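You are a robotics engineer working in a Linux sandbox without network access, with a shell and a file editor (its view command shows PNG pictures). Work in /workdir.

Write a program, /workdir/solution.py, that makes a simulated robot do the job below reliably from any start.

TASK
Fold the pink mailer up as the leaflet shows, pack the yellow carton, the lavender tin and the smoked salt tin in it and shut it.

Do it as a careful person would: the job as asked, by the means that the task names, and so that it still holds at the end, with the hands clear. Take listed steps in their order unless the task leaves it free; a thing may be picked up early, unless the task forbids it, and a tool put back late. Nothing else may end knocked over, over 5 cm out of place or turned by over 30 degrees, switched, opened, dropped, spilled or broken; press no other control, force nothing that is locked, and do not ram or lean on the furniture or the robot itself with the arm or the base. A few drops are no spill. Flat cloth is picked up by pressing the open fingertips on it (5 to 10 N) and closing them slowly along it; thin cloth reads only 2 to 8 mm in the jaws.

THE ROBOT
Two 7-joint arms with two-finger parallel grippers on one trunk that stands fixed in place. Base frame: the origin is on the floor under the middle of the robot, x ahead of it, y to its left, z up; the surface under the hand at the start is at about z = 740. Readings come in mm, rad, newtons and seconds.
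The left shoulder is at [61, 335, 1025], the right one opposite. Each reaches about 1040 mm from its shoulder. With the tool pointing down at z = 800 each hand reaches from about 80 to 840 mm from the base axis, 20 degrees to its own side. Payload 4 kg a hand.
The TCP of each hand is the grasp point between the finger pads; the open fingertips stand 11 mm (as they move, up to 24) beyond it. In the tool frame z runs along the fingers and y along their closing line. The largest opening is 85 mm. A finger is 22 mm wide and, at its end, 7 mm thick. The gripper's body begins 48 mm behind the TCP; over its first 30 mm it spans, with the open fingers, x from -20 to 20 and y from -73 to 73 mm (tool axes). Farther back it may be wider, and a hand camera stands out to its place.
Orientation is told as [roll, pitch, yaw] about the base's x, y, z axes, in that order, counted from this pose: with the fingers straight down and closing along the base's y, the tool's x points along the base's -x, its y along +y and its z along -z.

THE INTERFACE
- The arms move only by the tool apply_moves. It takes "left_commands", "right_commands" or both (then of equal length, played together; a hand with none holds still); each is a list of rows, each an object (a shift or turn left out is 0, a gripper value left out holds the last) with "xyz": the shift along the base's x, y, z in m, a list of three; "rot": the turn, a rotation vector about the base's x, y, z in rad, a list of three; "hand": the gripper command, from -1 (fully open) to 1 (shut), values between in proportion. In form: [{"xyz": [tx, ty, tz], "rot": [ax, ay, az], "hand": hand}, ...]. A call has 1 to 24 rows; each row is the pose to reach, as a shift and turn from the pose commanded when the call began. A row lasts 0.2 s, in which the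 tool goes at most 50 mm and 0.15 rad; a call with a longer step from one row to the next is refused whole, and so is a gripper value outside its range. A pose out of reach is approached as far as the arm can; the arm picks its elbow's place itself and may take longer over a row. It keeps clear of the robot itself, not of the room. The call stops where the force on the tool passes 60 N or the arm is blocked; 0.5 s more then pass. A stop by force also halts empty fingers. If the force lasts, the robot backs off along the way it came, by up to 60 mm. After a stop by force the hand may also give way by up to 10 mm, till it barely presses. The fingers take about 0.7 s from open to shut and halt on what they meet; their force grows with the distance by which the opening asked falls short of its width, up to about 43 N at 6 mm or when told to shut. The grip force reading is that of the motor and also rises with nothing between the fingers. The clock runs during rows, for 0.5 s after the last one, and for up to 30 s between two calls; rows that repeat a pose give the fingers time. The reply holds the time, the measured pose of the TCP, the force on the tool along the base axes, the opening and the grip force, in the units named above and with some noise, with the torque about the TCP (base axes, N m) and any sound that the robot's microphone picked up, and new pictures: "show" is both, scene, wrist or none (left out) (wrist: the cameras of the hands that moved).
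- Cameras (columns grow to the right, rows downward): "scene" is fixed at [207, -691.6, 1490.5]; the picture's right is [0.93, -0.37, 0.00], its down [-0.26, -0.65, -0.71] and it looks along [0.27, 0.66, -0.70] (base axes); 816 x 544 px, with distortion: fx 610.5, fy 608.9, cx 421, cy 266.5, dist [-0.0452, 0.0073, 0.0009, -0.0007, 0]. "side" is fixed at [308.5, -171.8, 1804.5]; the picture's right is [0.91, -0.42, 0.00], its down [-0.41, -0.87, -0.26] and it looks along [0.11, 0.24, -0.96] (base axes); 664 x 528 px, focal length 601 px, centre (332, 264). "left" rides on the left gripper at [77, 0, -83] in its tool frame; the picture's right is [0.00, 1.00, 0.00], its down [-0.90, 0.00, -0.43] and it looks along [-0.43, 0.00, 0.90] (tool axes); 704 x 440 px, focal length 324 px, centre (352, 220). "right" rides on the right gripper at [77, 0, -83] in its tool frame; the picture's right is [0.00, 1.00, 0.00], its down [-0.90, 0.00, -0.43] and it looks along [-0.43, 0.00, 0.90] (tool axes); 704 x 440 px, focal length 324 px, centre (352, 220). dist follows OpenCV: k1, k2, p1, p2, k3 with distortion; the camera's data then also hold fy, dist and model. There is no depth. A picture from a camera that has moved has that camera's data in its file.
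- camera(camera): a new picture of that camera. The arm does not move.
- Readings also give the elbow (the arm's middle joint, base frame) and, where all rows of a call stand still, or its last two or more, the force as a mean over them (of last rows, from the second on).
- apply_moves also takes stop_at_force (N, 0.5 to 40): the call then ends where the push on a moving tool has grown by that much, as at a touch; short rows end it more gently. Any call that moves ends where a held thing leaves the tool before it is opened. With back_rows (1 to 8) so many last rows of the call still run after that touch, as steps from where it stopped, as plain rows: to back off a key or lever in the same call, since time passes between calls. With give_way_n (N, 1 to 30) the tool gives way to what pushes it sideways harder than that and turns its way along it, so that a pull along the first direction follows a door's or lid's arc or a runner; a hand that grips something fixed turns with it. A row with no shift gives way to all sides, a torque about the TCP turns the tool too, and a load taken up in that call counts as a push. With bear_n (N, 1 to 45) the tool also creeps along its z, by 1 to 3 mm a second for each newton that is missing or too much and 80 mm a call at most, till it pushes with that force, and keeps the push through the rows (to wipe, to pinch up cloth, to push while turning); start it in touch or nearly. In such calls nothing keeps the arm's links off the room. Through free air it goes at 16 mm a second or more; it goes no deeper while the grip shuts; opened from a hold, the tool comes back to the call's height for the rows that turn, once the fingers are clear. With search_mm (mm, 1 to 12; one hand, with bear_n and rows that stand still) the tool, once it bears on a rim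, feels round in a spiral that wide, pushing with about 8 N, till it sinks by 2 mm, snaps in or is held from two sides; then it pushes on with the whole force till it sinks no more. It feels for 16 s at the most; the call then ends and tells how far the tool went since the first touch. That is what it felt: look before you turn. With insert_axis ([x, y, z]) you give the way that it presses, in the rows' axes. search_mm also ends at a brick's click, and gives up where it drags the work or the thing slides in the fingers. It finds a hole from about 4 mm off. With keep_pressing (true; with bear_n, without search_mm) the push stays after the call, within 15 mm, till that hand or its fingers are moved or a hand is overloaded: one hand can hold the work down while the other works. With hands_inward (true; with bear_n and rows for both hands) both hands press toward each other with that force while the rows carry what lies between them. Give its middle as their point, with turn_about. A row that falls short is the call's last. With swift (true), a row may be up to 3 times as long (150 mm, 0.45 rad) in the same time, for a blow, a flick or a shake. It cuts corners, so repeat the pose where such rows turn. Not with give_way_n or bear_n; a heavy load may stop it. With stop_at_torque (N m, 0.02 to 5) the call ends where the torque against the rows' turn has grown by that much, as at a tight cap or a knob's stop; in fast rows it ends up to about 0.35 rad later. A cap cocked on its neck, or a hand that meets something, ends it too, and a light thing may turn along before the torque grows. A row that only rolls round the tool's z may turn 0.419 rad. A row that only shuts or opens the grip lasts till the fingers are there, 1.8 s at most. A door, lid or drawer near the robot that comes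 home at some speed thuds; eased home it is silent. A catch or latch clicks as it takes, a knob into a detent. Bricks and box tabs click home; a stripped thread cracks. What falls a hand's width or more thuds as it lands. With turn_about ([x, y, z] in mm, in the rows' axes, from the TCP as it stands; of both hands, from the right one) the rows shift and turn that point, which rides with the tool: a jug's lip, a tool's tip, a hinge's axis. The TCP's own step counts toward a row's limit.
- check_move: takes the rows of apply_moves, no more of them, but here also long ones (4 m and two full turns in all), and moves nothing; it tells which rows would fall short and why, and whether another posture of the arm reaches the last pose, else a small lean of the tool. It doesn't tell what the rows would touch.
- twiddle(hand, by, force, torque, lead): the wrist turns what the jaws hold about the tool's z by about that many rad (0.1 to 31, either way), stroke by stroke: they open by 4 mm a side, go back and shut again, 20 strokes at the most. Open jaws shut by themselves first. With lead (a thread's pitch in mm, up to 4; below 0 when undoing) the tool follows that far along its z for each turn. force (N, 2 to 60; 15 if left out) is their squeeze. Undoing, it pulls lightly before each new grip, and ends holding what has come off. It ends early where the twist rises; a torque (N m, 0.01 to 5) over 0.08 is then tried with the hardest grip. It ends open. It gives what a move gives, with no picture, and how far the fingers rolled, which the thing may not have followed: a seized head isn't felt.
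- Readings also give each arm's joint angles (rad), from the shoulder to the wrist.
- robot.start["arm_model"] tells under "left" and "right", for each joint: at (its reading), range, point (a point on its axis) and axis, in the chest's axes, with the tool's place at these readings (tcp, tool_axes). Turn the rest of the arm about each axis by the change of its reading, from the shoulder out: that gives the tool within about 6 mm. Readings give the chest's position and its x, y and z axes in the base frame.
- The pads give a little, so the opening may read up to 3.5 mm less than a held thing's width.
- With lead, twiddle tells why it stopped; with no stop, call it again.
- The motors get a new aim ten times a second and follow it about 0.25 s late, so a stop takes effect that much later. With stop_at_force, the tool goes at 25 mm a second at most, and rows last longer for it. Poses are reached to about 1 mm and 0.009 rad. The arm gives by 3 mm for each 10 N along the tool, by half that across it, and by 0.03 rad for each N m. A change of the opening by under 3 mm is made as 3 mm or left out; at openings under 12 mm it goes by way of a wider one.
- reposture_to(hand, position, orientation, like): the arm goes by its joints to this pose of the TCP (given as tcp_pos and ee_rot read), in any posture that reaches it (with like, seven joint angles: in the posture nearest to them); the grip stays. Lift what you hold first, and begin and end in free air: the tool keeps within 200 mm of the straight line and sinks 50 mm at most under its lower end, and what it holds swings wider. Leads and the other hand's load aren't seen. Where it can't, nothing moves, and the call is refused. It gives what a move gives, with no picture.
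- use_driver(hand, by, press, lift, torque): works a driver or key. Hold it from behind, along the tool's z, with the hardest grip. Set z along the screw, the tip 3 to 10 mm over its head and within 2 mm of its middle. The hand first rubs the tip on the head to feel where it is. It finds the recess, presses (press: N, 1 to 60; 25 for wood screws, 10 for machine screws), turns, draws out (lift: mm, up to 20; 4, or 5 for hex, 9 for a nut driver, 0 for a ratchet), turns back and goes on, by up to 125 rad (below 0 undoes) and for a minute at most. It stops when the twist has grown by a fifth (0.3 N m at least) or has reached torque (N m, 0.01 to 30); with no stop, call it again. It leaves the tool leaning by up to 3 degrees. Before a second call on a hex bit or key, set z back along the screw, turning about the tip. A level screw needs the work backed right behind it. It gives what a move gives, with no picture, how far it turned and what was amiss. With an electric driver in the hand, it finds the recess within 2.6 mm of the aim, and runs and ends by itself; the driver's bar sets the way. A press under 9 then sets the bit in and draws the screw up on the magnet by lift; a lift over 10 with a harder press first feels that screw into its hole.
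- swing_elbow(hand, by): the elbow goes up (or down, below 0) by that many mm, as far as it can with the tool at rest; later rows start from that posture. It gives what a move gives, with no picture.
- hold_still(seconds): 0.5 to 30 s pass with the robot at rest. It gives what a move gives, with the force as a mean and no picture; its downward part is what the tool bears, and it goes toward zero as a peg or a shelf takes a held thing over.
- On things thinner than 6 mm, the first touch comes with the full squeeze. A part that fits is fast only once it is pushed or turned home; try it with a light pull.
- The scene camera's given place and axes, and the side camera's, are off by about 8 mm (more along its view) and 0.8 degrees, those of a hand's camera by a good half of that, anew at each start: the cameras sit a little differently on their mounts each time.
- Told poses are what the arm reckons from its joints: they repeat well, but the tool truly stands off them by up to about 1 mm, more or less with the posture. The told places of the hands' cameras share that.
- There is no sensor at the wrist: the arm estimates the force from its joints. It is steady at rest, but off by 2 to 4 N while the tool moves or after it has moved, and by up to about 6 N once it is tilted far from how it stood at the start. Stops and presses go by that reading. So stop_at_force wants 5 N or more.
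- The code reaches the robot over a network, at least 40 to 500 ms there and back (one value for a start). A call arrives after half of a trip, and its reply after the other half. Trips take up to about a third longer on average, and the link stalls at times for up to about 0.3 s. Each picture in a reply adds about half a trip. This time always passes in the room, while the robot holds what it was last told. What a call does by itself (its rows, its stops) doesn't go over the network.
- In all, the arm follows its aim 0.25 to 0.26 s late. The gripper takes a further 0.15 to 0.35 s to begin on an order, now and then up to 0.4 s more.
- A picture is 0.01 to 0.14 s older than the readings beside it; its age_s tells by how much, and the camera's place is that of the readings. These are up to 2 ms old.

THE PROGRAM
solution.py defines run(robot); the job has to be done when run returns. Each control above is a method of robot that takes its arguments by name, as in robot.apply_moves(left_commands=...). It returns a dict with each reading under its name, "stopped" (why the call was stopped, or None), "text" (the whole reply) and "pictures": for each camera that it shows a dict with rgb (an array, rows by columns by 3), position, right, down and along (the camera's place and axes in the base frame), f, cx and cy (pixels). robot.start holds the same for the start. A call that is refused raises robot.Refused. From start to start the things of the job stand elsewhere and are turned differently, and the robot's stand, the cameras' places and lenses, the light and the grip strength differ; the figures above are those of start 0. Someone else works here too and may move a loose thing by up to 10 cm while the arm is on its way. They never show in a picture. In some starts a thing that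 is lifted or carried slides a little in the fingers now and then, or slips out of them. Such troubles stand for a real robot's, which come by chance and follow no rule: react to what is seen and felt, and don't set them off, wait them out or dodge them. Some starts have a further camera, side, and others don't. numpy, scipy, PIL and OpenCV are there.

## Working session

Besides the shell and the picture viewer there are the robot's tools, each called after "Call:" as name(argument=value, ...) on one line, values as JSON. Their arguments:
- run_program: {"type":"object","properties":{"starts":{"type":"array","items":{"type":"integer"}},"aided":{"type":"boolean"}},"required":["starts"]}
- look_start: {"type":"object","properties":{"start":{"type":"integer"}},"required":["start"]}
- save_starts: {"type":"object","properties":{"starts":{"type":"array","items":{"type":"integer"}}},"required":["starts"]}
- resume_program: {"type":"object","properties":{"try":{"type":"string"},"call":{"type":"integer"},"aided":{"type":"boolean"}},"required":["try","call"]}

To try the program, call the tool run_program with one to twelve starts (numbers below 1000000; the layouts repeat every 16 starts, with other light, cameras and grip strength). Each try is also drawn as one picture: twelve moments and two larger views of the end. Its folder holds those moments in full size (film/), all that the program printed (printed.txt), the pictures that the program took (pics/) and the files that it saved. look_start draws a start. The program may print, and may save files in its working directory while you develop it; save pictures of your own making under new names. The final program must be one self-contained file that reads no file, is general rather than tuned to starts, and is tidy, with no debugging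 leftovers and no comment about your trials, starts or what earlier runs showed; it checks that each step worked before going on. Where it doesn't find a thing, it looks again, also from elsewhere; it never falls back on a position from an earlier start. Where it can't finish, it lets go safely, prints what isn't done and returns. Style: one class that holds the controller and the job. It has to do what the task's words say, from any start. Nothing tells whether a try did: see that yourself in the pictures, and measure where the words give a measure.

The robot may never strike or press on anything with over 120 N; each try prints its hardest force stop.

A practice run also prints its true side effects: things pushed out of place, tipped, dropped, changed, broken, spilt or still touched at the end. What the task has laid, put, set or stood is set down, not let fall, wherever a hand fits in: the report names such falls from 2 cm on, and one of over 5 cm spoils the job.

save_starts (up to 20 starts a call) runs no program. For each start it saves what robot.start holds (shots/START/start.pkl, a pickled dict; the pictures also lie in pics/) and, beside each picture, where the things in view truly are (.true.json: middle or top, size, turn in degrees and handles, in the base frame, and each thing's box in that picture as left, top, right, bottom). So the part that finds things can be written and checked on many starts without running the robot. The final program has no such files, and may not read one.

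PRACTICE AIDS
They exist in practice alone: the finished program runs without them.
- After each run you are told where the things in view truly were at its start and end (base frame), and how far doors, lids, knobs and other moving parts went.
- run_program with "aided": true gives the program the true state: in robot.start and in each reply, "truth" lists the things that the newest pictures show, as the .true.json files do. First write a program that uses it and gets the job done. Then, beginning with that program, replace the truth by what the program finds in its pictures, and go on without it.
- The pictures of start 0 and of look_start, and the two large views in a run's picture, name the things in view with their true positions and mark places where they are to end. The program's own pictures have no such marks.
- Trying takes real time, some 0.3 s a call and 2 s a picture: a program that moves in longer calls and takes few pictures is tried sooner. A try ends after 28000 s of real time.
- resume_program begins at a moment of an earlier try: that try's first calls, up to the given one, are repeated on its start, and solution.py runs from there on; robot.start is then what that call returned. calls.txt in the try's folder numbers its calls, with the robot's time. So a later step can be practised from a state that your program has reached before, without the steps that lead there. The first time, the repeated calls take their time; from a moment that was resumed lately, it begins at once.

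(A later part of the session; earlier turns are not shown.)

Call:
run_program(starts=[38,36,39,44,45,46], aided=true)

```text
start 38: the program ran to its end; ended at 647 s after 330 calls; force stops 0; side effects: none; picture: runs/049_start38/film.png
truly, at the start (base frame, mm): pink mailer middle [464.0, 229.0, 741.0], turned -73.0 degrees; yellow carton middle [673.0, 49.0, 755.0], turned -174.0 degrees; pink mailer inside top [468.0, 231.0, 743.0], turned -73.0 degrees; lavender tin middle [690.0, -110.0, 756.0], turned -174.0 degrees; smoked salt tin middle [682.0, -30.0, 756.0], turned -174.0 degrees; pink mailer left back ear middle [512.0, 358.0, 741.0], turned to 0.0 degrees (shut 90.0, open 0.0); pink mailer back wall middle [545.0, 254.0, 741.0], turned to -0.0 degrees (shut 90.0, open 0.0); pink mailer left lid wing middle [596.0, 373.0, 741.0], turned to 0.0 degrees (shut 90.0, open 0.0); pink mailer lid middle [624.0, 278.0, 741.0], turned to -0.0 degrees (shut 90.0, open 0.0); pink mailer left outer wall middle [429.0, 343.0, 741.0], turned to -0.0 degrees (shut 90.0, open 0.0); pink mailer left wall top middle [420.0, 376.0, 741.0], turned to 0.0 degrees (shut 90.0, open 0.0); pink mailer left inner wall middle [410.0, 408.0, 741.0], turned to 0.0 degrees (shut 90.0, open 0.0); pink mailer tuck flap middle [700.0, 301.0, 741.0], turned to -0.0 degrees (shut 90.0, open 0.0); pink mailer right back ear middle [575.0, 149.0, 741.0], turned to 0.0 degrees (shut 90.0, open 0.0); pink mailer right lid wing middle [653.0, 183.0, 741.0], turned to 0.0 degrees (shut 90.0, open 0.0); pink mailer left front ear middle [353.0, 309.0, 741.0], turned to -0.0 degrees (shut 90.0, open 0.0)
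truly, at the end (base frame, mm): pink mailer middle [422.0, 257.0, 741.0], turned -90.0 degrees; yellow carton middle [395.0, 256.0, 754.0], turned -90.0 degrees; pink mailer inside top [426.0, 257.0, 743.0], turned -90.0 degrees; lavender tin middle [443.0, 302.0, 755.0], turned -168.0 degrees; smoked salt tin middle [443.0, 238.0, 755.0], turned -174.0 degrees; pink mailer right wall top middle [422.0, 172.0, 803.0], turned to 90.1 degrees (shut 90.0, open 0.0); pink mailer left wall top middle [422.0, 342.0, 802.0], turned to 92.9 degrees (shut 90.0, open 0.0); pink mailer right outer wall middle [422.0, 169.0, 772.0], turned to 89.5 degrees (shut 90.0, open 0.0); pink mailer right lid wing middle [423.0, 180.0, 778.0], turned to 89.0 degrees (shut 90.0, open 0.0); pink mailer left outer wall middle [422.0, 346.0, 772.0], turned to 89.6 degrees (shut 90.0, open 0.0); pink mailer left lid wing middle [423.0, 334.0, 778.0], turned to 89.8 degrees (shut 90.0, open 0.0); pink mailer right front ear middle [391.0, 172.0, 771.0], turned to 89.5 degrees (shut 90.0, open 0.0); pink mailer right inner wall middle [422.0, 176.0, 773.0], turned to 89.3 degrees (shut 90.0, open 0.0); pink mailer left front ear middle [391.0, 342.0, 771.0], turned to 89.5 degrees (shut 90.0, open 0.0); pink mailer left inner wall middle [422.0, 338.0, 772.0], turned to 86.5 degrees (shut 90.0, open 0.0); pink mailer right back ear middle [452.0, 172.0, 770.0], turned to 89.5 degrees (shut 90.0, open 0.0)
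truly, parts that move: pink mailer left back ear turns from 90 (shut) to 0 (open) degrees: 0 at the start, -78.8 to 158.7 on the way, 89.5 at the end; pink mailer back wall turns from 90 (shut) to 0 (open) degrees: -0 at the start, -0.1 to 163.7 on the way, 91.2 at the end; pink mailer left lid wing turns from 90 (shut) to 0 (open) degrees: 0 at the start, 0 to 167.3 on the way, 89.8 at the end; pink mailer lid turns from 90 (shut) to 0 (open) degrees: -0 at the start, -2.1 to 91.3 on the way, 91.3 at the end; pink mailer left outer wall turns from 90 (shut) to 0 (open) degrees: -0 at the start, -0 to 90.4 on the way, 89.6 at the end; pink mailer left wall top turns from 90 (shut) to 0 (open) degrees: 0 at the start, -0.7 to 99.2 on the way, 92.9 at the end; pink mailer left inner wall turns from 90 (shut) to 0 (open) degrees: 0 at the start, 0 to 109 on the way, 86.5 at the end; pink mailer tuck flap turns from 90 (shut) to 0 (open) degrees: -0 at the start, -0 to 125.9 on the way, 88.3 at the end
survey 30s x=464 y=230 yaw=-73 tray [680. -28.   5.]
11-23 56s front wall x1 sup 0.88 front=64(64)
23-41 93s back wall x1 sup 0.91 front=54(54) back=39(40)
41-59 132s back wall x1 sup 0.85 front=44(45) back=102(101) lbe=-46(-45) rbe=-45(-45)
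59-71 161s front wall x1 sup 0.93 front=93(93) lfe=-32(-32) rfe=-32(-32)
71-86 198s right ears x1 sup 0.89 front=83(83) back=84(84) rfe=87(87) rbe=94(93)
86-101 232s left ears x1 sup 0.93 lfe=87(86) lbe=87(87)
101-194 395s right wall x4 sup 0.93 ro=89(90) rt=90(93) ri=90(86)
194-219 445s left wall x1 sup 0.92 lo=90(90) lt=90(93) li=90(86)
219-238 473s yellow carton x1 sup 0.94
238-257 501s lavender tin x1 sup 0.92
257-265 515s second tin x1 sup 0.92
265-284 542s smoked salt tin x1 sup 0.94
284-294 564s left wing x1 sup 0.92 lw=90(90)
294-303 587s tuck flap x1 sup 0.93 tuck=65(66)
303-314 614s right wing x1 sup 0.91 rw=88(88)
314-330 646s lid x1 sup 0.96 lid=88(91) tuck=84(88)
The mailer is folded, packed and shut.

start 36: the program ran to its end; ended at 186 s after 98 calls; force stops 0; side effects: none; picture: runs/049_start36/film.png
truly, at the start (base frame, mm): pink mailer middle [403.0, 201.0, 741.0], turned -20.0 degrees; yellow carton middle [501.0, -37.0, 755.0], turned -104.0 degrees; pink mailer inside top [404.0, 205.0, 743.0], turned -20.0 degrees; lavender tin middle [657.0, -74.0, 756.0], turned -104.0 degrees; smoked salt tin middle [579.0, -55.0, 756.0], turned -104.0 degrees; pink mailer back wall middle [432.0, 281.0, 741.0], turned to -0.0 degrees (shut 90.0, open 0.0); pink mailer lid middle [461.0, 359.0, 741.0], turned to -0.0 degrees (shut 90.0, open 0.0); orange prep tray middle [577.0, -55.0, 745.0], turned -104.0 degrees; pink mailer right lid wing middle [554.0, 324.0, 741.0], turned to 0.0 degrees (shut 90.0, open 0.0); pink mailer left lid wing middle [368.0, 393.0, 741.0], turned to 0.0 degrees (shut 90.0, open 0.0); pink mailer right back ear middle [533.0, 242.0, 741.0], turned to 0.0 degrees (shut 90.0, open 0.0);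 pink mailer left back ear middle [330.0, 317.0, 741.0], turned to 0.0 degrees (shut 90.0, open 0.0); pink mailer tuck flap middle [488.0, 433.0, 741.0], turned to -0.0 degrees (shut 90.0, open 0.0); pink mailer right front ear middle [476.0, 86.0, 741.0], turned to -0.0 degrees (shut 90.0, open 0.0); pink mailer right outer wall middle [514.0, 160.0, 741.0], turned to -0.0 degrees (shut 90.0, open 0.0); pink mailer left outer wall middle [291.0, 243.0, 741.0], turned to -0.0 degrees (shut 90.0, open 0.0)
truly, at the end (base frame, mm): pink mailer middle [433.0, 318.0, 742.0], turned -89.0 degrees; yellow carton middle [501.0, -37.0, 755.0], turned -104.0 degrees; pink mailer inside top [437.0, 318.0, 743.0], turned -89.0 degrees; lavender tin middle [657.0, -74.0, 756.0], turned -104.0 degrees; smoked salt tin middle [579.0, -55.0, 756.0], turned -104.0 degrees; pink mailer left lid wing middle [464.0, 417.0, 853.0], turned to 0.8 degrees (shut 90.0, open 0.0); pink mailer right lid wing middle [467.0, 219.0, 853.0], turned to 0.2 degrees (shut 90.0, open 0.0); pink mailer tuck flap middle [450.0, 318.0, 930.0], turned to 1.1 degrees (shut 90.0, open 0.0); pink mailer lid middle [466.0, 318.0, 853.0], turned to 1.3 degrees (shut 90.0, open 0.0); pink mailer left back ear middle [497.0, 420.0, 773.0], turned to -45.0 degrees (shut 90.0, open 0.0); pink mailer right back ear middle [500.0, 217.0, 773.0], turned to -45.0 degrees (shut 90.0, open 0.0); pink mailer right front ear middle [359.0, 208.0, 762.0], turned to -0.0 degrees (shut 90.0, open 0.0); pink mailer left front ear middle [357.0, 425.0, 762.0], turned to 0.0 degrees (shut 90.0, open 0.0); pink mailer left wall top middle [431.0, 470.0, 742.0], turned to -0.2 degrees (shut 90.0, open 0.0); pink mailer right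 wall top middle [435.0, 165.0, 742.0], turned to -0.5 degrees (shut 90.0, open 0.0); pink mailer left inner wall middle [431.0, 504.0, 742.0], turned to 0.2 degrees (shut 90.0, open 0.0)
truly, parts that move: pink mailer back wall turns from 90 (shut) to 0 (open) degrees: -0 at the start, -0.1 to 163.9 on the way, 100.1 at the end; pink mailer lid turns from 90 (shut) to 0 (open) degrees: -0 at the start, -1.3 to 8.7 on the way, 1.3 at the end; pink mailer right lid wing turns from 90 (shut) to 0 (open) degrees: 0 at the start, 0 to 0.2 on the way, 0.2 at the end; pink mailer left lid wing turns from 90 (shut) to 0 (open) degrees: 0 at the start, 0 to 0.9 on the way, 0.8 at the end; pink mailer right back ear turns from 90 (shut) to 0 (open) degrees: 0 at the start, -78.8 to 0.2 on the way, -45 at the end; pink mailer left back ear turns from 90 (shut) to 0 (open) degrees: 0 at the start, -78.8 to 0.9 on the way, -45 at the end; pink mailer tuck flap turns from 90 (shut) to 0 (open) degrees: -0 at the start, -0 to 2.7 on the way, 1.1 at the end; pink mailer right front ear turns from 90 (shut) to 0 (open) degrees: -0 at the start, -0 to -0 on the way, -0 at the end
survey 16s x=401(403) y=201 yaw=-20 tray [576. -56.  75.]
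11-23 40s front wall x1 sup 0.84 front=65(65)
23-41 80s back wall x1 sup 0.86 front=55(55) back=38(39)
41-59 118s back wall x1 sup 0.54 front=45(45) back=122(101) lbe=-50(-45) rbe=-48(-45)
setting the front wall: the mailer is not where it was
setting the front wall: the mailer is not where it was
setting the front wall: the mailer is not where it was
setting the front wall: the mailer is not where it was
59-95 178s front wall x4 sup 0.53 front=36(45) back=120(100)
Not done: folding the mailer, packing it, shutting it (setting the front wall did not work).

start 39: the program ran to its end; ended at 634 s after 270 calls; force stops 0; side effects: none; picture: runs/049_start39/film.png
truly, at the start (base frame, mm): pink mailer middle [497.0, 163.0, 741.0], turned -91.0 degrees; yellow carton middle [622.0, -260.0, 755.0], turned -68.0 degrees; pink mailer inside top [501.0, 163.0, 743.0], turned -91.0 degrees; lavender tin middle [771.0, -200.0, 756.0], turned -68.0 degrees; smoked salt tin middle [697.0, -230.0, 756.0], turned -68.0 degrees; pink mailer back wall middle [582.0, 161.0, 741.0], turned to -0.0 degrees (shut 90.0, open 0.0); orange prep tray middle [695.0, -231.0, 745.0], turned -68.0 degrees; pink mailer front wall middle [413.0, 165.0, 741.0], turned to 0.0 degrees (shut 90.0, open 0.0); pink mailer right outer wall middle [495.0, 44.0, 741.0], turned to -0.0 degrees (shut 90.0, open 0.0); pink mailer right back ear middle [578.0, 53.0, 741.0], turned to 0.0 degrees (shut 90.0, open 0.0); pink mailer left outer wall middle [500.0, 282.0, 741.0], turned to -0.0 degrees (shut 90.0, open 0.0); pink mailer left back ear middle [583.0, 270.0, 741.0], turned to 0.0 degrees (shut 90.0, open 0.0); pink mailer lid middle [665.0, 160.0, 741.0], turned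 to -0.0 degrees (shut 90.0, open 0.0); pink mailer right wall top middle [494.0, 10.0, 741.0], turned to 0.0 degrees (shut 90.0, open 0.0); pink mailer right front ear middle [412.0, 56.0, 741.0], turned to -0.0 degrees (shut 90.0, open 0.0); pink mailer left front ear middle [416.0, 274.0, 741.0], turned to -0.0 degrees (shut 90.0, open 0.0)
truly, at the end (base frame, mm): pink mailer middle [455.0, 235.0, 741.0], turned -91.0 degrees; yellow carton middle [432.0, 237.0, 754.0], turned 89.0 degrees; pink mailer inside top [459.0, 235.0, 743.0], turned -91.0 degrees; lavender tin middle [476.0, 280.0, 755.0], turned -68.0 degrees; smoked salt tin middle [477.0, 217.0, 755.0], turned -69.0 degrees; pink mailer right wall top middle [454.0, 150.0, 803.0], turned to 90.3 degrees (shut 90.0, open 0.0); pink mailer left wall top middle [456.0, 320.0, 802.0], turned to 92.8 degrees (shut 90.0, open 0.0); pink mailer right outer wall middle [454.0, 147.0, 772.0], turned to 89.5 degrees (shut 90.0, open 0.0); pink mailer right lid wing middle [455.0, 158.0, 778.0], turned to 89.5 degrees (shut 90.0, open 0.0); pink mailer left outer wall middle [456.0, 324.0, 772.0], turned to 89.6 degrees (shut 90.0, open 0.0); pink mailer left lid wing middle [457.0, 312.0, 778.0], turned to 89.6 degrees (shut 90.0, open 0.0); pink mailer left front ear middle [425.0, 321.0, 771.0], turned to 89.5 degrees (shut 90.0, open 0.0); pink mailer right inner wall middle [454.0, 154.0, 772.0], turned to 89.0 degrees (shut 90.0, open 0.0); pink mailer right front ear middle [423.0, 151.0, 771.0], turned to 89.5 degrees (shut 90.0, open 0.0); pink mailer left inner wall middle [456.0, 317.0, 772.0], turned to 86.6 degrees (shut 90.0, open 0.0); pink mailer right back ear middle [483.0, 150.0, 770.0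], turned to 89.5 degrees (shut 90.0, open 0.0)
truly, parts that move: pink mailer back wall turns from 90 (shut) to 0 (open) degrees: -0 at the start, -0 to 163.4 on the way, 91.2 at the end; pink mailer front wall turns from 90 (shut) to 0 (open) degrees: 0 at the start, 0 to 157.6 on the way, 89.2 at the end; pink mailer right outer wall turns from 90 (shut) to 0 (open) degrees: -0 at the start, -0 to 90.5 on the way, 89.5 at the end; pink mailer right back ear turns from 90 (shut) to 0 (open) degrees: 0 at the start, -78.8 to 172 on the way, 89.5 at the end; pink mailer left outer wall turns from 90 (shut) to 0 (open) degrees: -0 at the start, -0 to 90.4 on the way, 89.6 at the end; pink mailer left back ear turns from 90 (shut) to 0 (open) degrees: 0 at the start, -78.8 to 159.5 on the way, 89.5 at the end; pink mailer lid turns from 90 (shut) to 0 (open) degrees: -0 at the start, -2.1 to 91.3 on the way, 91.3 at the end; pink mailer right wall top turns from 90 (shut) to 0 (open) degrees: 0 at the start, -0.6 to 98.8 on the way, 90.3 at the end
survey 19s x=497 y=163 yaw=-91 tray [ 696. -228.  110.]
11-23 50s front wall x1 sup 0.86 front=64(64)
23-41 94s back wall x1 sup 0.91 front=52(52) back=41(41)
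41-59 137s back wall x1 sup 0.87 back=102(101) lbe=-8(-45) rbe=-45(-45)
59-71 169s front wall x1 sup 0.94 front=93(93) lfe=-30(-31) lbe=-16(-45) rfe=-31(-31)
71-89 237s right ears x1 sup 0.78 front=84(84) back=82(82) lbe=-16(-45) rfe=87(88) rbe=97(96)
89-104 276s left ears x1 sup 0.92 lfe=88(87) lbe=88(88)
104-131 333s right wall x1 sup 0.92 ro=89(90) rt=90(93) ri=90(86)
131-156 390s left wall x1 sup 0.93 lo=89(90) lt=90(93) li=90(86)
156-177 428s yellow carton x1 sup 0.91
177-196 463s lavender tin x1 sup 0.91
196-204 482s second tin x1 sup 0.92
204-223 515s smoked salt tin x1 sup 0.92
223-233 540s left wing x1 sup 0.92 lw=90(90)
233-242 565s tuck flap x1 sup 0.92 tuck=66(66)
242-253 594s right wing x1 sup 0.92 rw=89(90)
253-269 632s lid x1 sup 0.97 lid=88(91) tuck=84(88)
The mailer is folded, packed and shut.

start 44: the program ran to its end; ended at 569 s after 264 calls; force stops 0; side effects: none; picture: runs/049_start44/film.png
truly, at the start (base frame, mm): pink mailer middle [383.0, 133.0, 741.0], turned -62.0 degrees; yellow carton middle [497.0, -394.0, 755.0], turned 28.0 degrees; pink mailer inside top [386.0, 134.0, 743.0], turned -62.0 degrees; lavender tin middle [421.0, -253.0, 756.0], turned 28.0 degrees; smoked salt tin middle [459.0, -323.0, 756.0], turned 28.0 degrees; orange prep tray middle [460.0, -325.0, 745.0], turned 28.0 degrees; pink mailer right back ear middle [508.0, 76.0, 741.0], turned to 0.0 degrees (shut 90.0, open 0.0); pink mailer right lid wing middle [578.0, 125.0, 741.0], turned to 0.0 degrees (shut 90.0, open 0.0); napkin middle [626.0, -534.0, 757.0], its own corners [[604.0, -535.0, 740.0], [558.0, -607.0, 741.0], [653.0, -536.0, 741.0], [661.0, -410.0, 743.0]], 23% lying open; pink mailer right outer wall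 middle [439.0, 28.0, 741.0], turned to -0.0 degrees (shut 90.0, open 0.0); pink mailer right wall top middle [455.0, -2.0, 741.0], turned to 0.0 degrees (shut 90.0, open 0.0); pink mailer right inner wall middle [471.0, -31.0, 741.0], turned to 0.0 degrees (shut 90.0, open 0.0); pink mailer back wall middle [457.0, 173.0, 741.0], turned to -0.0 degrees (shut 90.0, open 0.0); pink mailer lid middle [530.0, 212.0, 741.0], turned to -0.0 degrees (shut 90.0, open 0.0); mailer leaflet middle [800.0, -14.0, 873.0], turned -102.0 degrees; pink mailer tuck flap middle [600.0, 250.0, 741.0], turned to -0.0 degrees (shut 90.0, open 0.0)
truly, at the end (base frame, mm): pink mailer middle [424.0, 232.0, 741.0], turned -90.0 degrees; yellow carton middle [401.0, 234.0, 754.0], turned 89.0 degrees; pink mailer inside top [428.0, 232.0, 743.0], turned -90.0 degrees; lavender tin middle [448.0, 279.0, 755.0], turned 43.0 degrees; smoked salt tin middle [447.0, 214.0, 755.0], turned 28.0 degrees; pink mailer right wall top middle [424.0, 147.0, 803.0], turned to 90.2 degrees (shut 90.0, open 0.0); pink mailer left wall top middle [424.0, 317.0, 802.0], turned to 92.9 degrees (shut 90.0, open 0.0); pink mailer right outer wall middle [424.0, 143.0, 772.0], turned to 89.5 degrees (shut 90.0, open 0.0); pink mailer right lid wing middle [425.0, 155.0, 778.0], turned to 89.0 degrees (shut 90.0, open 0.0); pink mailer left outer wall middle [424.0, 321.0, 772.0], turned to 89.6 degrees (shut 90.0, open 0.0); pink mailer left lid wing middle [425.0, 309.0, 778.0], turned to 89.0 degrees (shut 90.0, open 0.0); pink mailer right front ear middle [394.0, 147.0, 771.0], turned to 89.5 degrees (shut 90.0, open 0.0); pink mailer right inner wall middle [424.0, 151.0, 773.0], turned to 89.1 degrees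 (shut 90.0, open 0.0); pink mailer left front ear middle [394.0, 317.0, 771.0], turned to 89.5 degrees (shut 90.0, open 0.0); pink mailer left inner wall middle [424.0, 313.0, 772.0], turned to 86.4 degrees (shut 90.0, open 0.0); pink mailer right back ear middle [454.0, 147.0, 770.0], turned to 89.5 degrees (shut 90.0, open 0.0)
truly, parts that move: pink mailer right back ear turns from 90 (shut) to 0 (open) degrees: 0 at the start, -78.8 to 158 on the way, 89.5 at the end; pink mailer right lid wing turns from 90 (shut) to 0 (open) degrees: 0 at the start, -0.1 to 166.2 on the way, 89 at the end; pink mailer right outer wall turns from 90 (shut) to 0 (open) degrees: -0 at the start, -0 to 90.5 on the way, 89.5 at the end; pink mailer right wall top turns from 90 (shut) to 0 (open) degrees: 0 at the start, -0.6 to 99.3 on the way, 90.2 at the end; pink mailer right inner wall turns from 90 (shut) to 0 (open) degrees: 0 at the start, 0 to 109.5 on the way, 89.1 at the end; pink mailer back wall turns from 90 (shut) to 0 (open) degrees: -0 at the start, -0.1 to 163.7 on the way, 91.2 at the end; pink mailer lid turns from 90 (shut) to 0 (open) degrees: -0 at the start, -1.8 to 91.3 on the way, 91.3 at the end; pink mailer tuck flap turns from 90 (shut) to 0 (open) degrees: -0 at the start, -0 to 126.3 on the way, 88.3 at the end
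survey 20s x=383 y=133 yaw=-62 tray [ 460. -324.   30.]
11-23 48s front wall x1 sup 0.89 front=65(66)
23-41 90s back wall x1 sup 0.92 front=53(54) back=40(41)
41-59 130s back wall x1 sup 0.84 front=38(44) back=103(101) lbe=-45(-45) rbe=1(-45)
59-71 160s front wall x1 sup 0.91 front=95(95) lfe=-39(-39) rfe=-39(-39) rbe=4(-45)
71-86 198s right ears x1 sup 0.93 front=86(86) back=87(87) rfe=89(89) rbe=88(87)
86-101 235s left ears x1 sup 0.92 lfe=88(88) lbe=88(88)
101-128 289s right wall x1 sup 0.91 ro=89(90) rt=90(93) ri=90(86)
128-153 342s left wall x1 sup 0.94 lo=89(90) lt=90(93) li=90(86)
153-172 372s yellow carton x1 sup 0.92
172-191 404s lavender tin x1 sup 0.92
191-199 420s second tin x1 sup 0.92
199-218 453s smoked salt tin x1 sup 0.93
218-228 477s left wing x1 sup 0.92 lw=89(88)
228-237 501s tuck flap x1 sup 0.94 tuck=66(66)
237-248 530s right wing x1 sup 0.93 rw=89(89)
248-264 568s lid x1 sup 0.95 lid=88(91) tuck=95(88)
The mailer is folded, packed and shut.

start 45: the program ran to its end; ended at 552 s after 264 calls; force stops 0; side effects: none; picture: runs/049_start45/film.png
truly, at the start (base frame, mm): pink mailer middle [426.0, 306.0, 741.0], turned -57.0 degrees; yellow carton middle [515.0, -32.0, 755.0], turned -97.0 degrees; pink mailer inside top [429.0, 308.0, 743.0], turned -57.0 degrees; lavender tin middle [674.0, -53.0, 756.0], turned -97.0 degrees; smoked salt tin middle [595.0, -42.0, 756.0], turned -97.0 degrees; pink mailer back wall middle [497.0, 352.0, 741.0], turned to -0.0 degrees (shut 90.0, open 0.0); pink mailer left back ear middle [436.0, 442.0, 741.0], turned to 0.0 degrees (shut 90.0, open 0.0); pink mailer lid middle [566.0, 397.0, 741.0], turned to -0.0 degrees (shut 90.0, open 0.0); pink mailer left lid wing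 middle [513.0, 480.0, 741.0], turned to 0.0 degrees (shut 90.0, open 0.0); pink mailer left outer wall middle [361.0, 406.0, 741.0], turned to -0.0 degrees (shut 90.0, open 0.0); pink mailer left wall top middle [343.0, 434.0, 741.0], turned to 0.0 degrees (shut 90.0, open 0.0); pink mailer right back ear middle [555.0, 260.0, 741.0], turned to 0.0 degrees (shut 90.0, open 0.0); pink mailer tuck flap middle [633.0, 440.0, 741.0], turned to -0.0 degrees (shut 90.0, open 0.0); pink mailer right lid wing middle [621.0, 313.0, 741.0], turned to 0.0 degrees (shut 90.0, open 0.0); pink mailer left inner wall middle [325.0, 462.0, 741.0], turned to 0.0 degrees (shut 90.0, open 0.0); pink mailer front wall middle [355.0, 260.0, 741.0], turned to 0.0 degrees (shut 90.0, open 0.0)
truly, at the end (base frame, mm): pink mailer middle [422.0, 232.0, 741.0], turned -90.0 degrees; yellow carton middle [398.0, 233.0, 754.0], turned -91.0 degrees; pink mailer inside top [426.0, 232.0, 743.0], turned -90.0 degrees; lavender tin middle [445.0, 278.0, 755.0], turned -100.0 degrees; smoked salt tin middle [445.0, 213.0, 755.0], turned -98.0 degrees; pink mailer right wall top middle [422.0, 146.0, 803.0], turned to 90.0 degrees (shut 90.0, open 0.0); pink mailer left wall top middle [423.0, 317.0, 802.0], turned to 93.3 degrees (shut 90.0, open 0.0); pink mailer right outer wall middle [422.0, 143.0, 772.0], turned to 89.5 degrees (shut 90.0, open 0.0); pink mailer left outer wall middle [423.0, 320.0, 772.0], turned to 89.6 degrees (shut 90.0, open 0.0); pink mailer right lid wing middle [423.0, 154.0, 778.0], turned to 89.0 degrees (shut 90.0, open 0.0); pink mailer left lid wing middle [424.0, 309.0, 778.0], turned to 89.0 degrees (shut 90.0, open 0.0); pink mailer right front ear middle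 [391.0, 147.0, 771.0], turned to 89.5 degrees (shut 90.0, open 0.0); pink mailer left front ear middle [392.0, 317.0, 771.0], turned to 89.5 degrees (shut 90.0, open 0.0); pink mailer right inner wall middle [422.0, 150.0, 773.0], turned to 89.3 degrees (shut 90.0, open 0.0); pink mailer left inner wall middle [423.0, 313.0, 772.0], turned to 86.0 degrees (shut 90.0, open 0.0); pink mailer right back ear middle [452.0, 146.0, 770.0], turned to 89.5 degrees (shut 90.0, open 0.0)
truly, parts that move: pink mailer back wall turns from 90 (shut) to 0 (open) degrees: -0 at the start, -0.1 to 163.8 on the way, 91.2 at the end; pink mailer left back ear turns from 90 (shut) to 0 (open) degrees: 0 at the start, -78.8 to 155.5 on the way, 90 at the end; pink mailer lid turns from 90 (shut) to 0 (open) degrees: -0 at the start, -1.6 to 91.3 on the way, 91.3 at the end; pink mailer left lid wing turns from 90 (shut) to 0 (open) degrees: 0 at the start, 0 to 166.1 on the way, 89 at the end; pink mailer left outer wall turns from 90 (shut) to 0 (open) degrees: -0 at the start, -0 to 90.4 on the way, 89.6 at the end; pink mailer left wall top turns from 90 (shut) to 0 (open) degrees: 0 at the start, -0.5 to 98.7 on the way, 93.3 at the end; pink mailer right back ear turns from 90 (shut) to 0 (open) degrees: 0 at the start, -78.8 to 172 on the way, 89.5 at the end; pink mailer tuck flap turns from 90 (shut) to 0 (open) degrees: -0 at the start, -0 to 125.8 on the way, 88.3 at the end
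survey 33s x=425 y=306 yaw=-57 tray [592. -40.  80.]
11-23 60s front wall x1 sup 0.87 front=64(64)
23-41 99s back wall x1 sup 0.91 front=52(52) back=38(38)
41-59 138s back wall x1 sup 0.87 front=43(44) back=102(101) lbe=-46(-45) rbe=-45(-45)
59-71 169s front wall x1 sup 0.94 front=90(91) lfe=-21(-22) rfe=-22(-22)
71-86 205s right ears x1 sup 0.87 front=81(82) back=84(84) rfe=87(87) rbe=96(95)
86-101 242s left ears x1 sup 0.91 lfe=87(87) lbe=85(85)
101-128 291s right wall x1 sup 0.91 front=89(90) ro=89(90) rt=90(93) ri=90(86)
128-153 342s left wall x1 sup 0.93 lo=89(90) lt=90(94) li=90(86)
153-172 369s yellow carton x1 sup 0.92
172-191 399s lavender tin x1 sup 0.92
191-199 415s second tin x1 sup 0.93
199-218 444s smoked salt tin x1 sup 0.92
218-228 467s left wing x1 sup 0.92 lw=89(88)
228-237 491s tuck flap x1 sup 0.91 tuck=65(66)
237-248 518s right wing x1 sup 0.91 rw=88(88)
248-264 552s lid x1 sup 0.97 lid=88(91) tuck=84(88)
The mailer is folded, packed and shut.

start 46: the program ran to its end; ended at 514 s after 268 calls; force stops 0; side effects: none; picture: runs/049_start46/film.png
truly, at the start (base frame, mm): pink mailer middle [465.0, 306.0, 741.0], turned -155.0 degrees; yellow carton middle [426.0, -188.0, 755.0], turned -18.0 degrees; pink mailer inside top [466.0, 302.0, 743.0], turned -155.0 degrees; lavender tin middle [476.0, -36.0, 756.0], turned -18.0 degrees; smoked salt tin middle [451.0, -112.0, 756.0], turned -18.0 degrees; orange prep tray middle [450.0, -114.0, 745.0], turned -18.0 degrees; pink mailer front wall middle [429.0, 382.0, 741.0], turned to 0.0 degrees (shut 90.0, open 0.0); pink mailer left front ear middle [527.0, 427.0, 741.0], turned to -0.0 degrees (shut 90.0, open 0.0); pink mailer left outer wall middle [572.0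, 356.0, 741.0], turned to -0.0 degrees (shut 90.0, open 0.0); pink mailer right lid wing middle [446.0, 111.0, 741.0], turned to 0.0 degrees (shut 90.0, open 0.0); pink mailer left wall top middle [603.0, 371.0, 741.0], turned to 0.0 degrees (shut 90.0, open 0.0); pink mailer tuck flap middle [570.0, 83.0, 741.0], turned to -0.0 degrees (shut 90.0, open 0.0); pink mailer back wall middle [501.0, 229.0, 741.0], turned to -0.0 degrees (shut 90.0, open 0.0); pink mailer left back ear middle [598.0, 277.0, 741.0], turned to 0.0 degrees (shut 90.0, open 0.0); pink mailer left inner wall middle [633.0, 385.0, 741.0], turned to 0.0 degrees (shut 90.0, open 0.0); pink mailer right front ear middle [331.0, 334.0, 741.0], turned to -0.0 degrees (shut 90.0, open 0.0)
truly, at the end (base frame, mm): pink mailer middle [427.0, 232.0, 741.0], turned -91.0 degrees; yellow carton middle [406.0, 232.0, 754.0], turned 89.0 degrees; pink mailer inside top [431.0, 232.0, 743.0], turned -91.0 degrees; lavender tin middle [449.0, 278.0, 755.0], turned 22.0 degrees; smoked salt tin middle [450.0, 214.0, 755.0], turned -19.0 degrees; pink mailer right wall top middle [426.0, 147.0, 803.0], turned to 90.2 degrees (shut 90.0, open 0.0); pink mailer left wall top middle [427.0, 317.0, 802.0], turned to 93.0 degrees (shut 90.0, open 0.0); pink mailer right outer wall middle [426.0, 143.0, 772.0], turned to 89.5 degrees (shut 90.0, open 0.0); pink mailer right lid wing middle [427.0, 154.0, 778.0], turned to 89.0 degrees (shut 90.0, open 0.0); pink mailer left outer wall middle [427.0, 320.0, 772.0], turned to 89.6 degrees (shut 90.0, open 0.0); pink mailer left lid wing middle [428.0, 309.0, 778.0], turned to 89.0 degrees (shut 90.0, open 0.0); pink mailer right front ear middle [395.0, 147.0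, 771.0], turned to 89.5 degrees (shut 90.0, open 0.0); pink mailer right inner wall middle [426.0, 150.0, 773.0], turned to 89.2 degrees (shut 90.0, open 0.0); pink mailer left front ear middle [397.0, 317.0, 771.0], turned to 89.5 degrees (shut 90.0, open 0.0); pink mailer left inner wall middle [427.0, 313.0, 772.0], turned to 86.3 degrees (shut 90.0, open 0.0); pink mailer right back ear middle [455.0, 146.0, 770.0], turned to 89.5 degrees (shut 90.0, open 0.0)
truly, parts that move: pink mailer front wall turns from 90 (shut) to 0 (open) degrees: 0 at the start, 0 to 158 on the way, 89.2 at the end; pink mailer left front ear turns from 90 (shut) to 0 (open) degrees: -0 at the start, -62.4 to 157.4 on the way, 89.5 at the end; pink mailer left outer wall turns from 90 (shut) to 0 (open) degrees: -0 at the start, -0.3 to 90.4 on the way, 89.6 at the end; pink mailer right lid wing turns from 90 (shut) to 0 (open) degrees: 0 at the start, -0.2 to 164.2 on the way, 89 at the end; pink mailer left wall top turns from 90 (shut) to 0 (open) degrees: 0 at the start, -0.6 to 98.8 on the way, 93 at the end; pink mailer tuck flap turns from 90 (shut) to 0 (open) degrees: -0 at the start, -0 to 122.7 on the way, 88.3 at the end; pink mailer back wall turns from 90 (shut) to 0 (open) degrees: -0 at the start, -0.1 to 163.7 on the way, 91.2 at the end; pink mailer left back ear turns from 90 (shut) to 0 (open) degrees: 0 at the start, -78.8 to 156.6 on the way, 89.5 at the end
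survey 29s x=465 y=306 yaw=-154 tray [ 448. -112.  160.]
11-23 54s front wall x1 sup 0.84 front=64(64)
23-41 92s back wall x1 sup 0.92 front=53(53) back=39(40)
41-59 128s back wall x1 sup 0.86 front=44(44) back=102(101) lbe=-47(-45) rbe=-46(-45)
59-71 156s front wall x1 sup 0.93 front=93(93) lfe=-31(-30) rfe=-30(-30)
71-86 189s right ears x1 sup 0.88 front=84(84) back=85(84) rfe=84(84) rbe=95(94)
86-101 222s left ears x1 sup 0.90 lfe=87(86) lbe=86(85)
101-128 269s right wall x1 sup 0.90 ro=90(90) rt=90(93) ri=90(86)
128-153 318s left wall x1 sup 0.94 lo=89(90) lt=90(93) li=90(86)
153-172 343s yellow carton x1 sup 0.89
172-195 374s lavender tin x1 sup 0.91
195-203 388s second tin x1 sup 0.90
203-222 413s smoked salt tin x1 sup 0.92
222-232 433s left wing x1 sup 0.92 lw=89(88)
232-241 456s tuck flap x1 sup 0.92 tuck=63(64)
241-252 482s right wing x1 sup 0.91 rw=88(88)
252-268 514s lid x1 sup 0.97 lid=88(91) tuck=80(88)
The mailer is folded, packed and shut.
```

```bash
cd /workdir && cat lk.py && grep -v "  go" runs/049_start36/log.txt | cut -c1-230 | head -40
```

```text
"""offline replay of logged looks: L=looks(run); j,views=load(run,entry)"""
import numpy as np,cv2,glob,pickle,viz,os,time
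ns={}; exec(open('job.py').read(),ns); globals().update(ns)
np.set_printoptions(precision=1,suppress=True,linewidth=200)
def looks(run): return pickle.load(open('runs/%s/looks.pkl'%run,'rb'))
def load(run,e):
    j=MailerJob.__new__(MailerJob); j.model=dict(e['model']); j.reply=e['reply']; j.loose=set(e.get('loose',())); j.tray=e.get('tray'); j.locked=e.get('locked',set()); vs=[]
    fs=sorted([f for f in glob.glob('runs/%s/pics/*.png'%run) if not os.path.basename(f).startswith('000')],key=lambda f:int(os.path.basename(f).split('_')[0]))
    ts=[int(l.split()[0]) for l in open('runs/%s/calls.txt'%run) if 'camera' in l][-len(fs):]
    for c in e['cams']:
        f=[f for f,t in zip(fs,ts) if f.endswith(c+'.png') and t<=e['n']][::-1]
        p=viz.loadpic(f[0][:-4]); v=j.make_view(c,p); v['rgb']=p['rgb']; vs.append(v)
    return j,vs
def draw(j,v,model,r=3):
    im=v['rgb'][...,::-1].copy(); im[v['hidden']]=im[v['hidden']]//2+np.uint8([60,0,0]); im=cv2.resize(im,None,fx=2,fy=2,interpolation=cv2.INTER_CUBIC)
    rows,px,n,st,sh=j.find_edges(v,model,r)
    for p,q,a,b in zip(px,n,st,sh):
        m=(p-b*q+.25)*2; cv2.circle(im,(int(round(m[0])),int(round(m[1]))),2,(0,255,0) if a>.25 and abs(b)<1.5 else (0,255,255) if a>.25 else (255,0,0),-1)
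    return im
def save(ims,cols=2,name='v/a.png',W=1408):
    w=W//cols; h=int(w*ims[0].shape[0]/ims[0].shape[1]); ims=[cv2.resize(i,(w,h),interpolation=cv2.INTER_AREA) for i in ims]
    ims+=[ims[0]*0]*(-len(ims)%cols); cv2.imwrite(name,np.vstack([np.hstack(ims[i:i+cols]) for i in range(0,len(ims),cols)]))
[11 16s] survey x=401(403) y=201 yaw=-20 {'yellow carton': array([504., -36.,  80.]), 'lavender tin': array([656., -76.,   0.]), 'smoked salt tin': array([576., -56.,   0.])} (np.float64(182.44975599957624), np.float64(620.4382830
[11 16s] ===== raising the front wall
[14 23s] LOOK r sup 0.84 cpu 0.0 x=402 y=200 yaw=-20
[23 40s] LOOK lr sup 0.84 cpu 0.3 x=403 y=199 yaw=-19 front=65
[23 40s] ===== raising the back wall
[27 50s] LOOK l sup 0.94 cpu 0.0 x=317(319) y=228 yaw=-90 front=89
[41 80s] LOOK lr sup 0.86 cpu 0.4 x=431 y=316 yaw=-89 front=55 back=38
[41 80s] ===== setting the back wall
[44 84s] LOOK l sup 0.88 cpu 0.0 x=431 y=317 yaw=-89 front=55 back=40
[55 115s] STOP stopped in row 2 (right hand): the held thing left the tool; the commanded pose is now the measured one
[59 118s] LOOK lr sup 0.54 cpu 0.6 x=431 y=317 yaw=-89 front=45 back=122(101) lbe=-50(-45) rbe=-48(-45)
[59 118s] ===== setting the front wall
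[62 123s] LOOK r sup 0.36 cpu 0.0 x=445(432) y=311(317) yaw=-95(-89) front=39(45) back=120(101) lbe=-50(-45) rbe=-49(-45)
[68 134s] LOOK lr sup 0.55 cpu 0.6 x=432 y=317 yaw=-89 front=44 back=122(101) lfe=2 lbe=-50(-45) rfe=2 rbe=-48(-45)
[71 138s] LOOK r sup 0.36 cpu 0.0 x=445(432) y=311(317) yaw=-95(-89) front=39(45) back=120(101) lfe=2 lbe=-50(-45) rbe=-48(-45)
[77 148s] LOOK lr sup 0.50 cpu 0.8 x=432 y=317 yaw=-89 front=45 back=120(100) lfe=2 lbe=-50(-45) rfe=2 rbe=-47
[80 153s] LOOK r sup 0.31 cpu 0.0 x=448(433) y=310(317) yaw=-97(-89) front=40(45) back=122(100) lfe=2 lbe=-50(-45) rbe=-48
[86 164s] LOOK lr sup 0.48 cpu 0.7 x=436(433) y=317 yaw=-89 front=33(45) back=121(100) lfe=2 lbe=-47 rfe=1 rbe=-44
[89 168s] LOOK r sup 0.35 cpu 0.0 x=448(433) y=311(318) yaw=-96(-89) front=33(45) back=123(100) lfe=2 lbe=-47 rfe=1 rbe=-44
[95 178s] LOOK lr sup 0.53 cpu 0.8 x=435(433) y=317 yaw=-89 front=36(45) back=120(100) lfe=2 lbe=-48 rfe=2 rbe=-44
```

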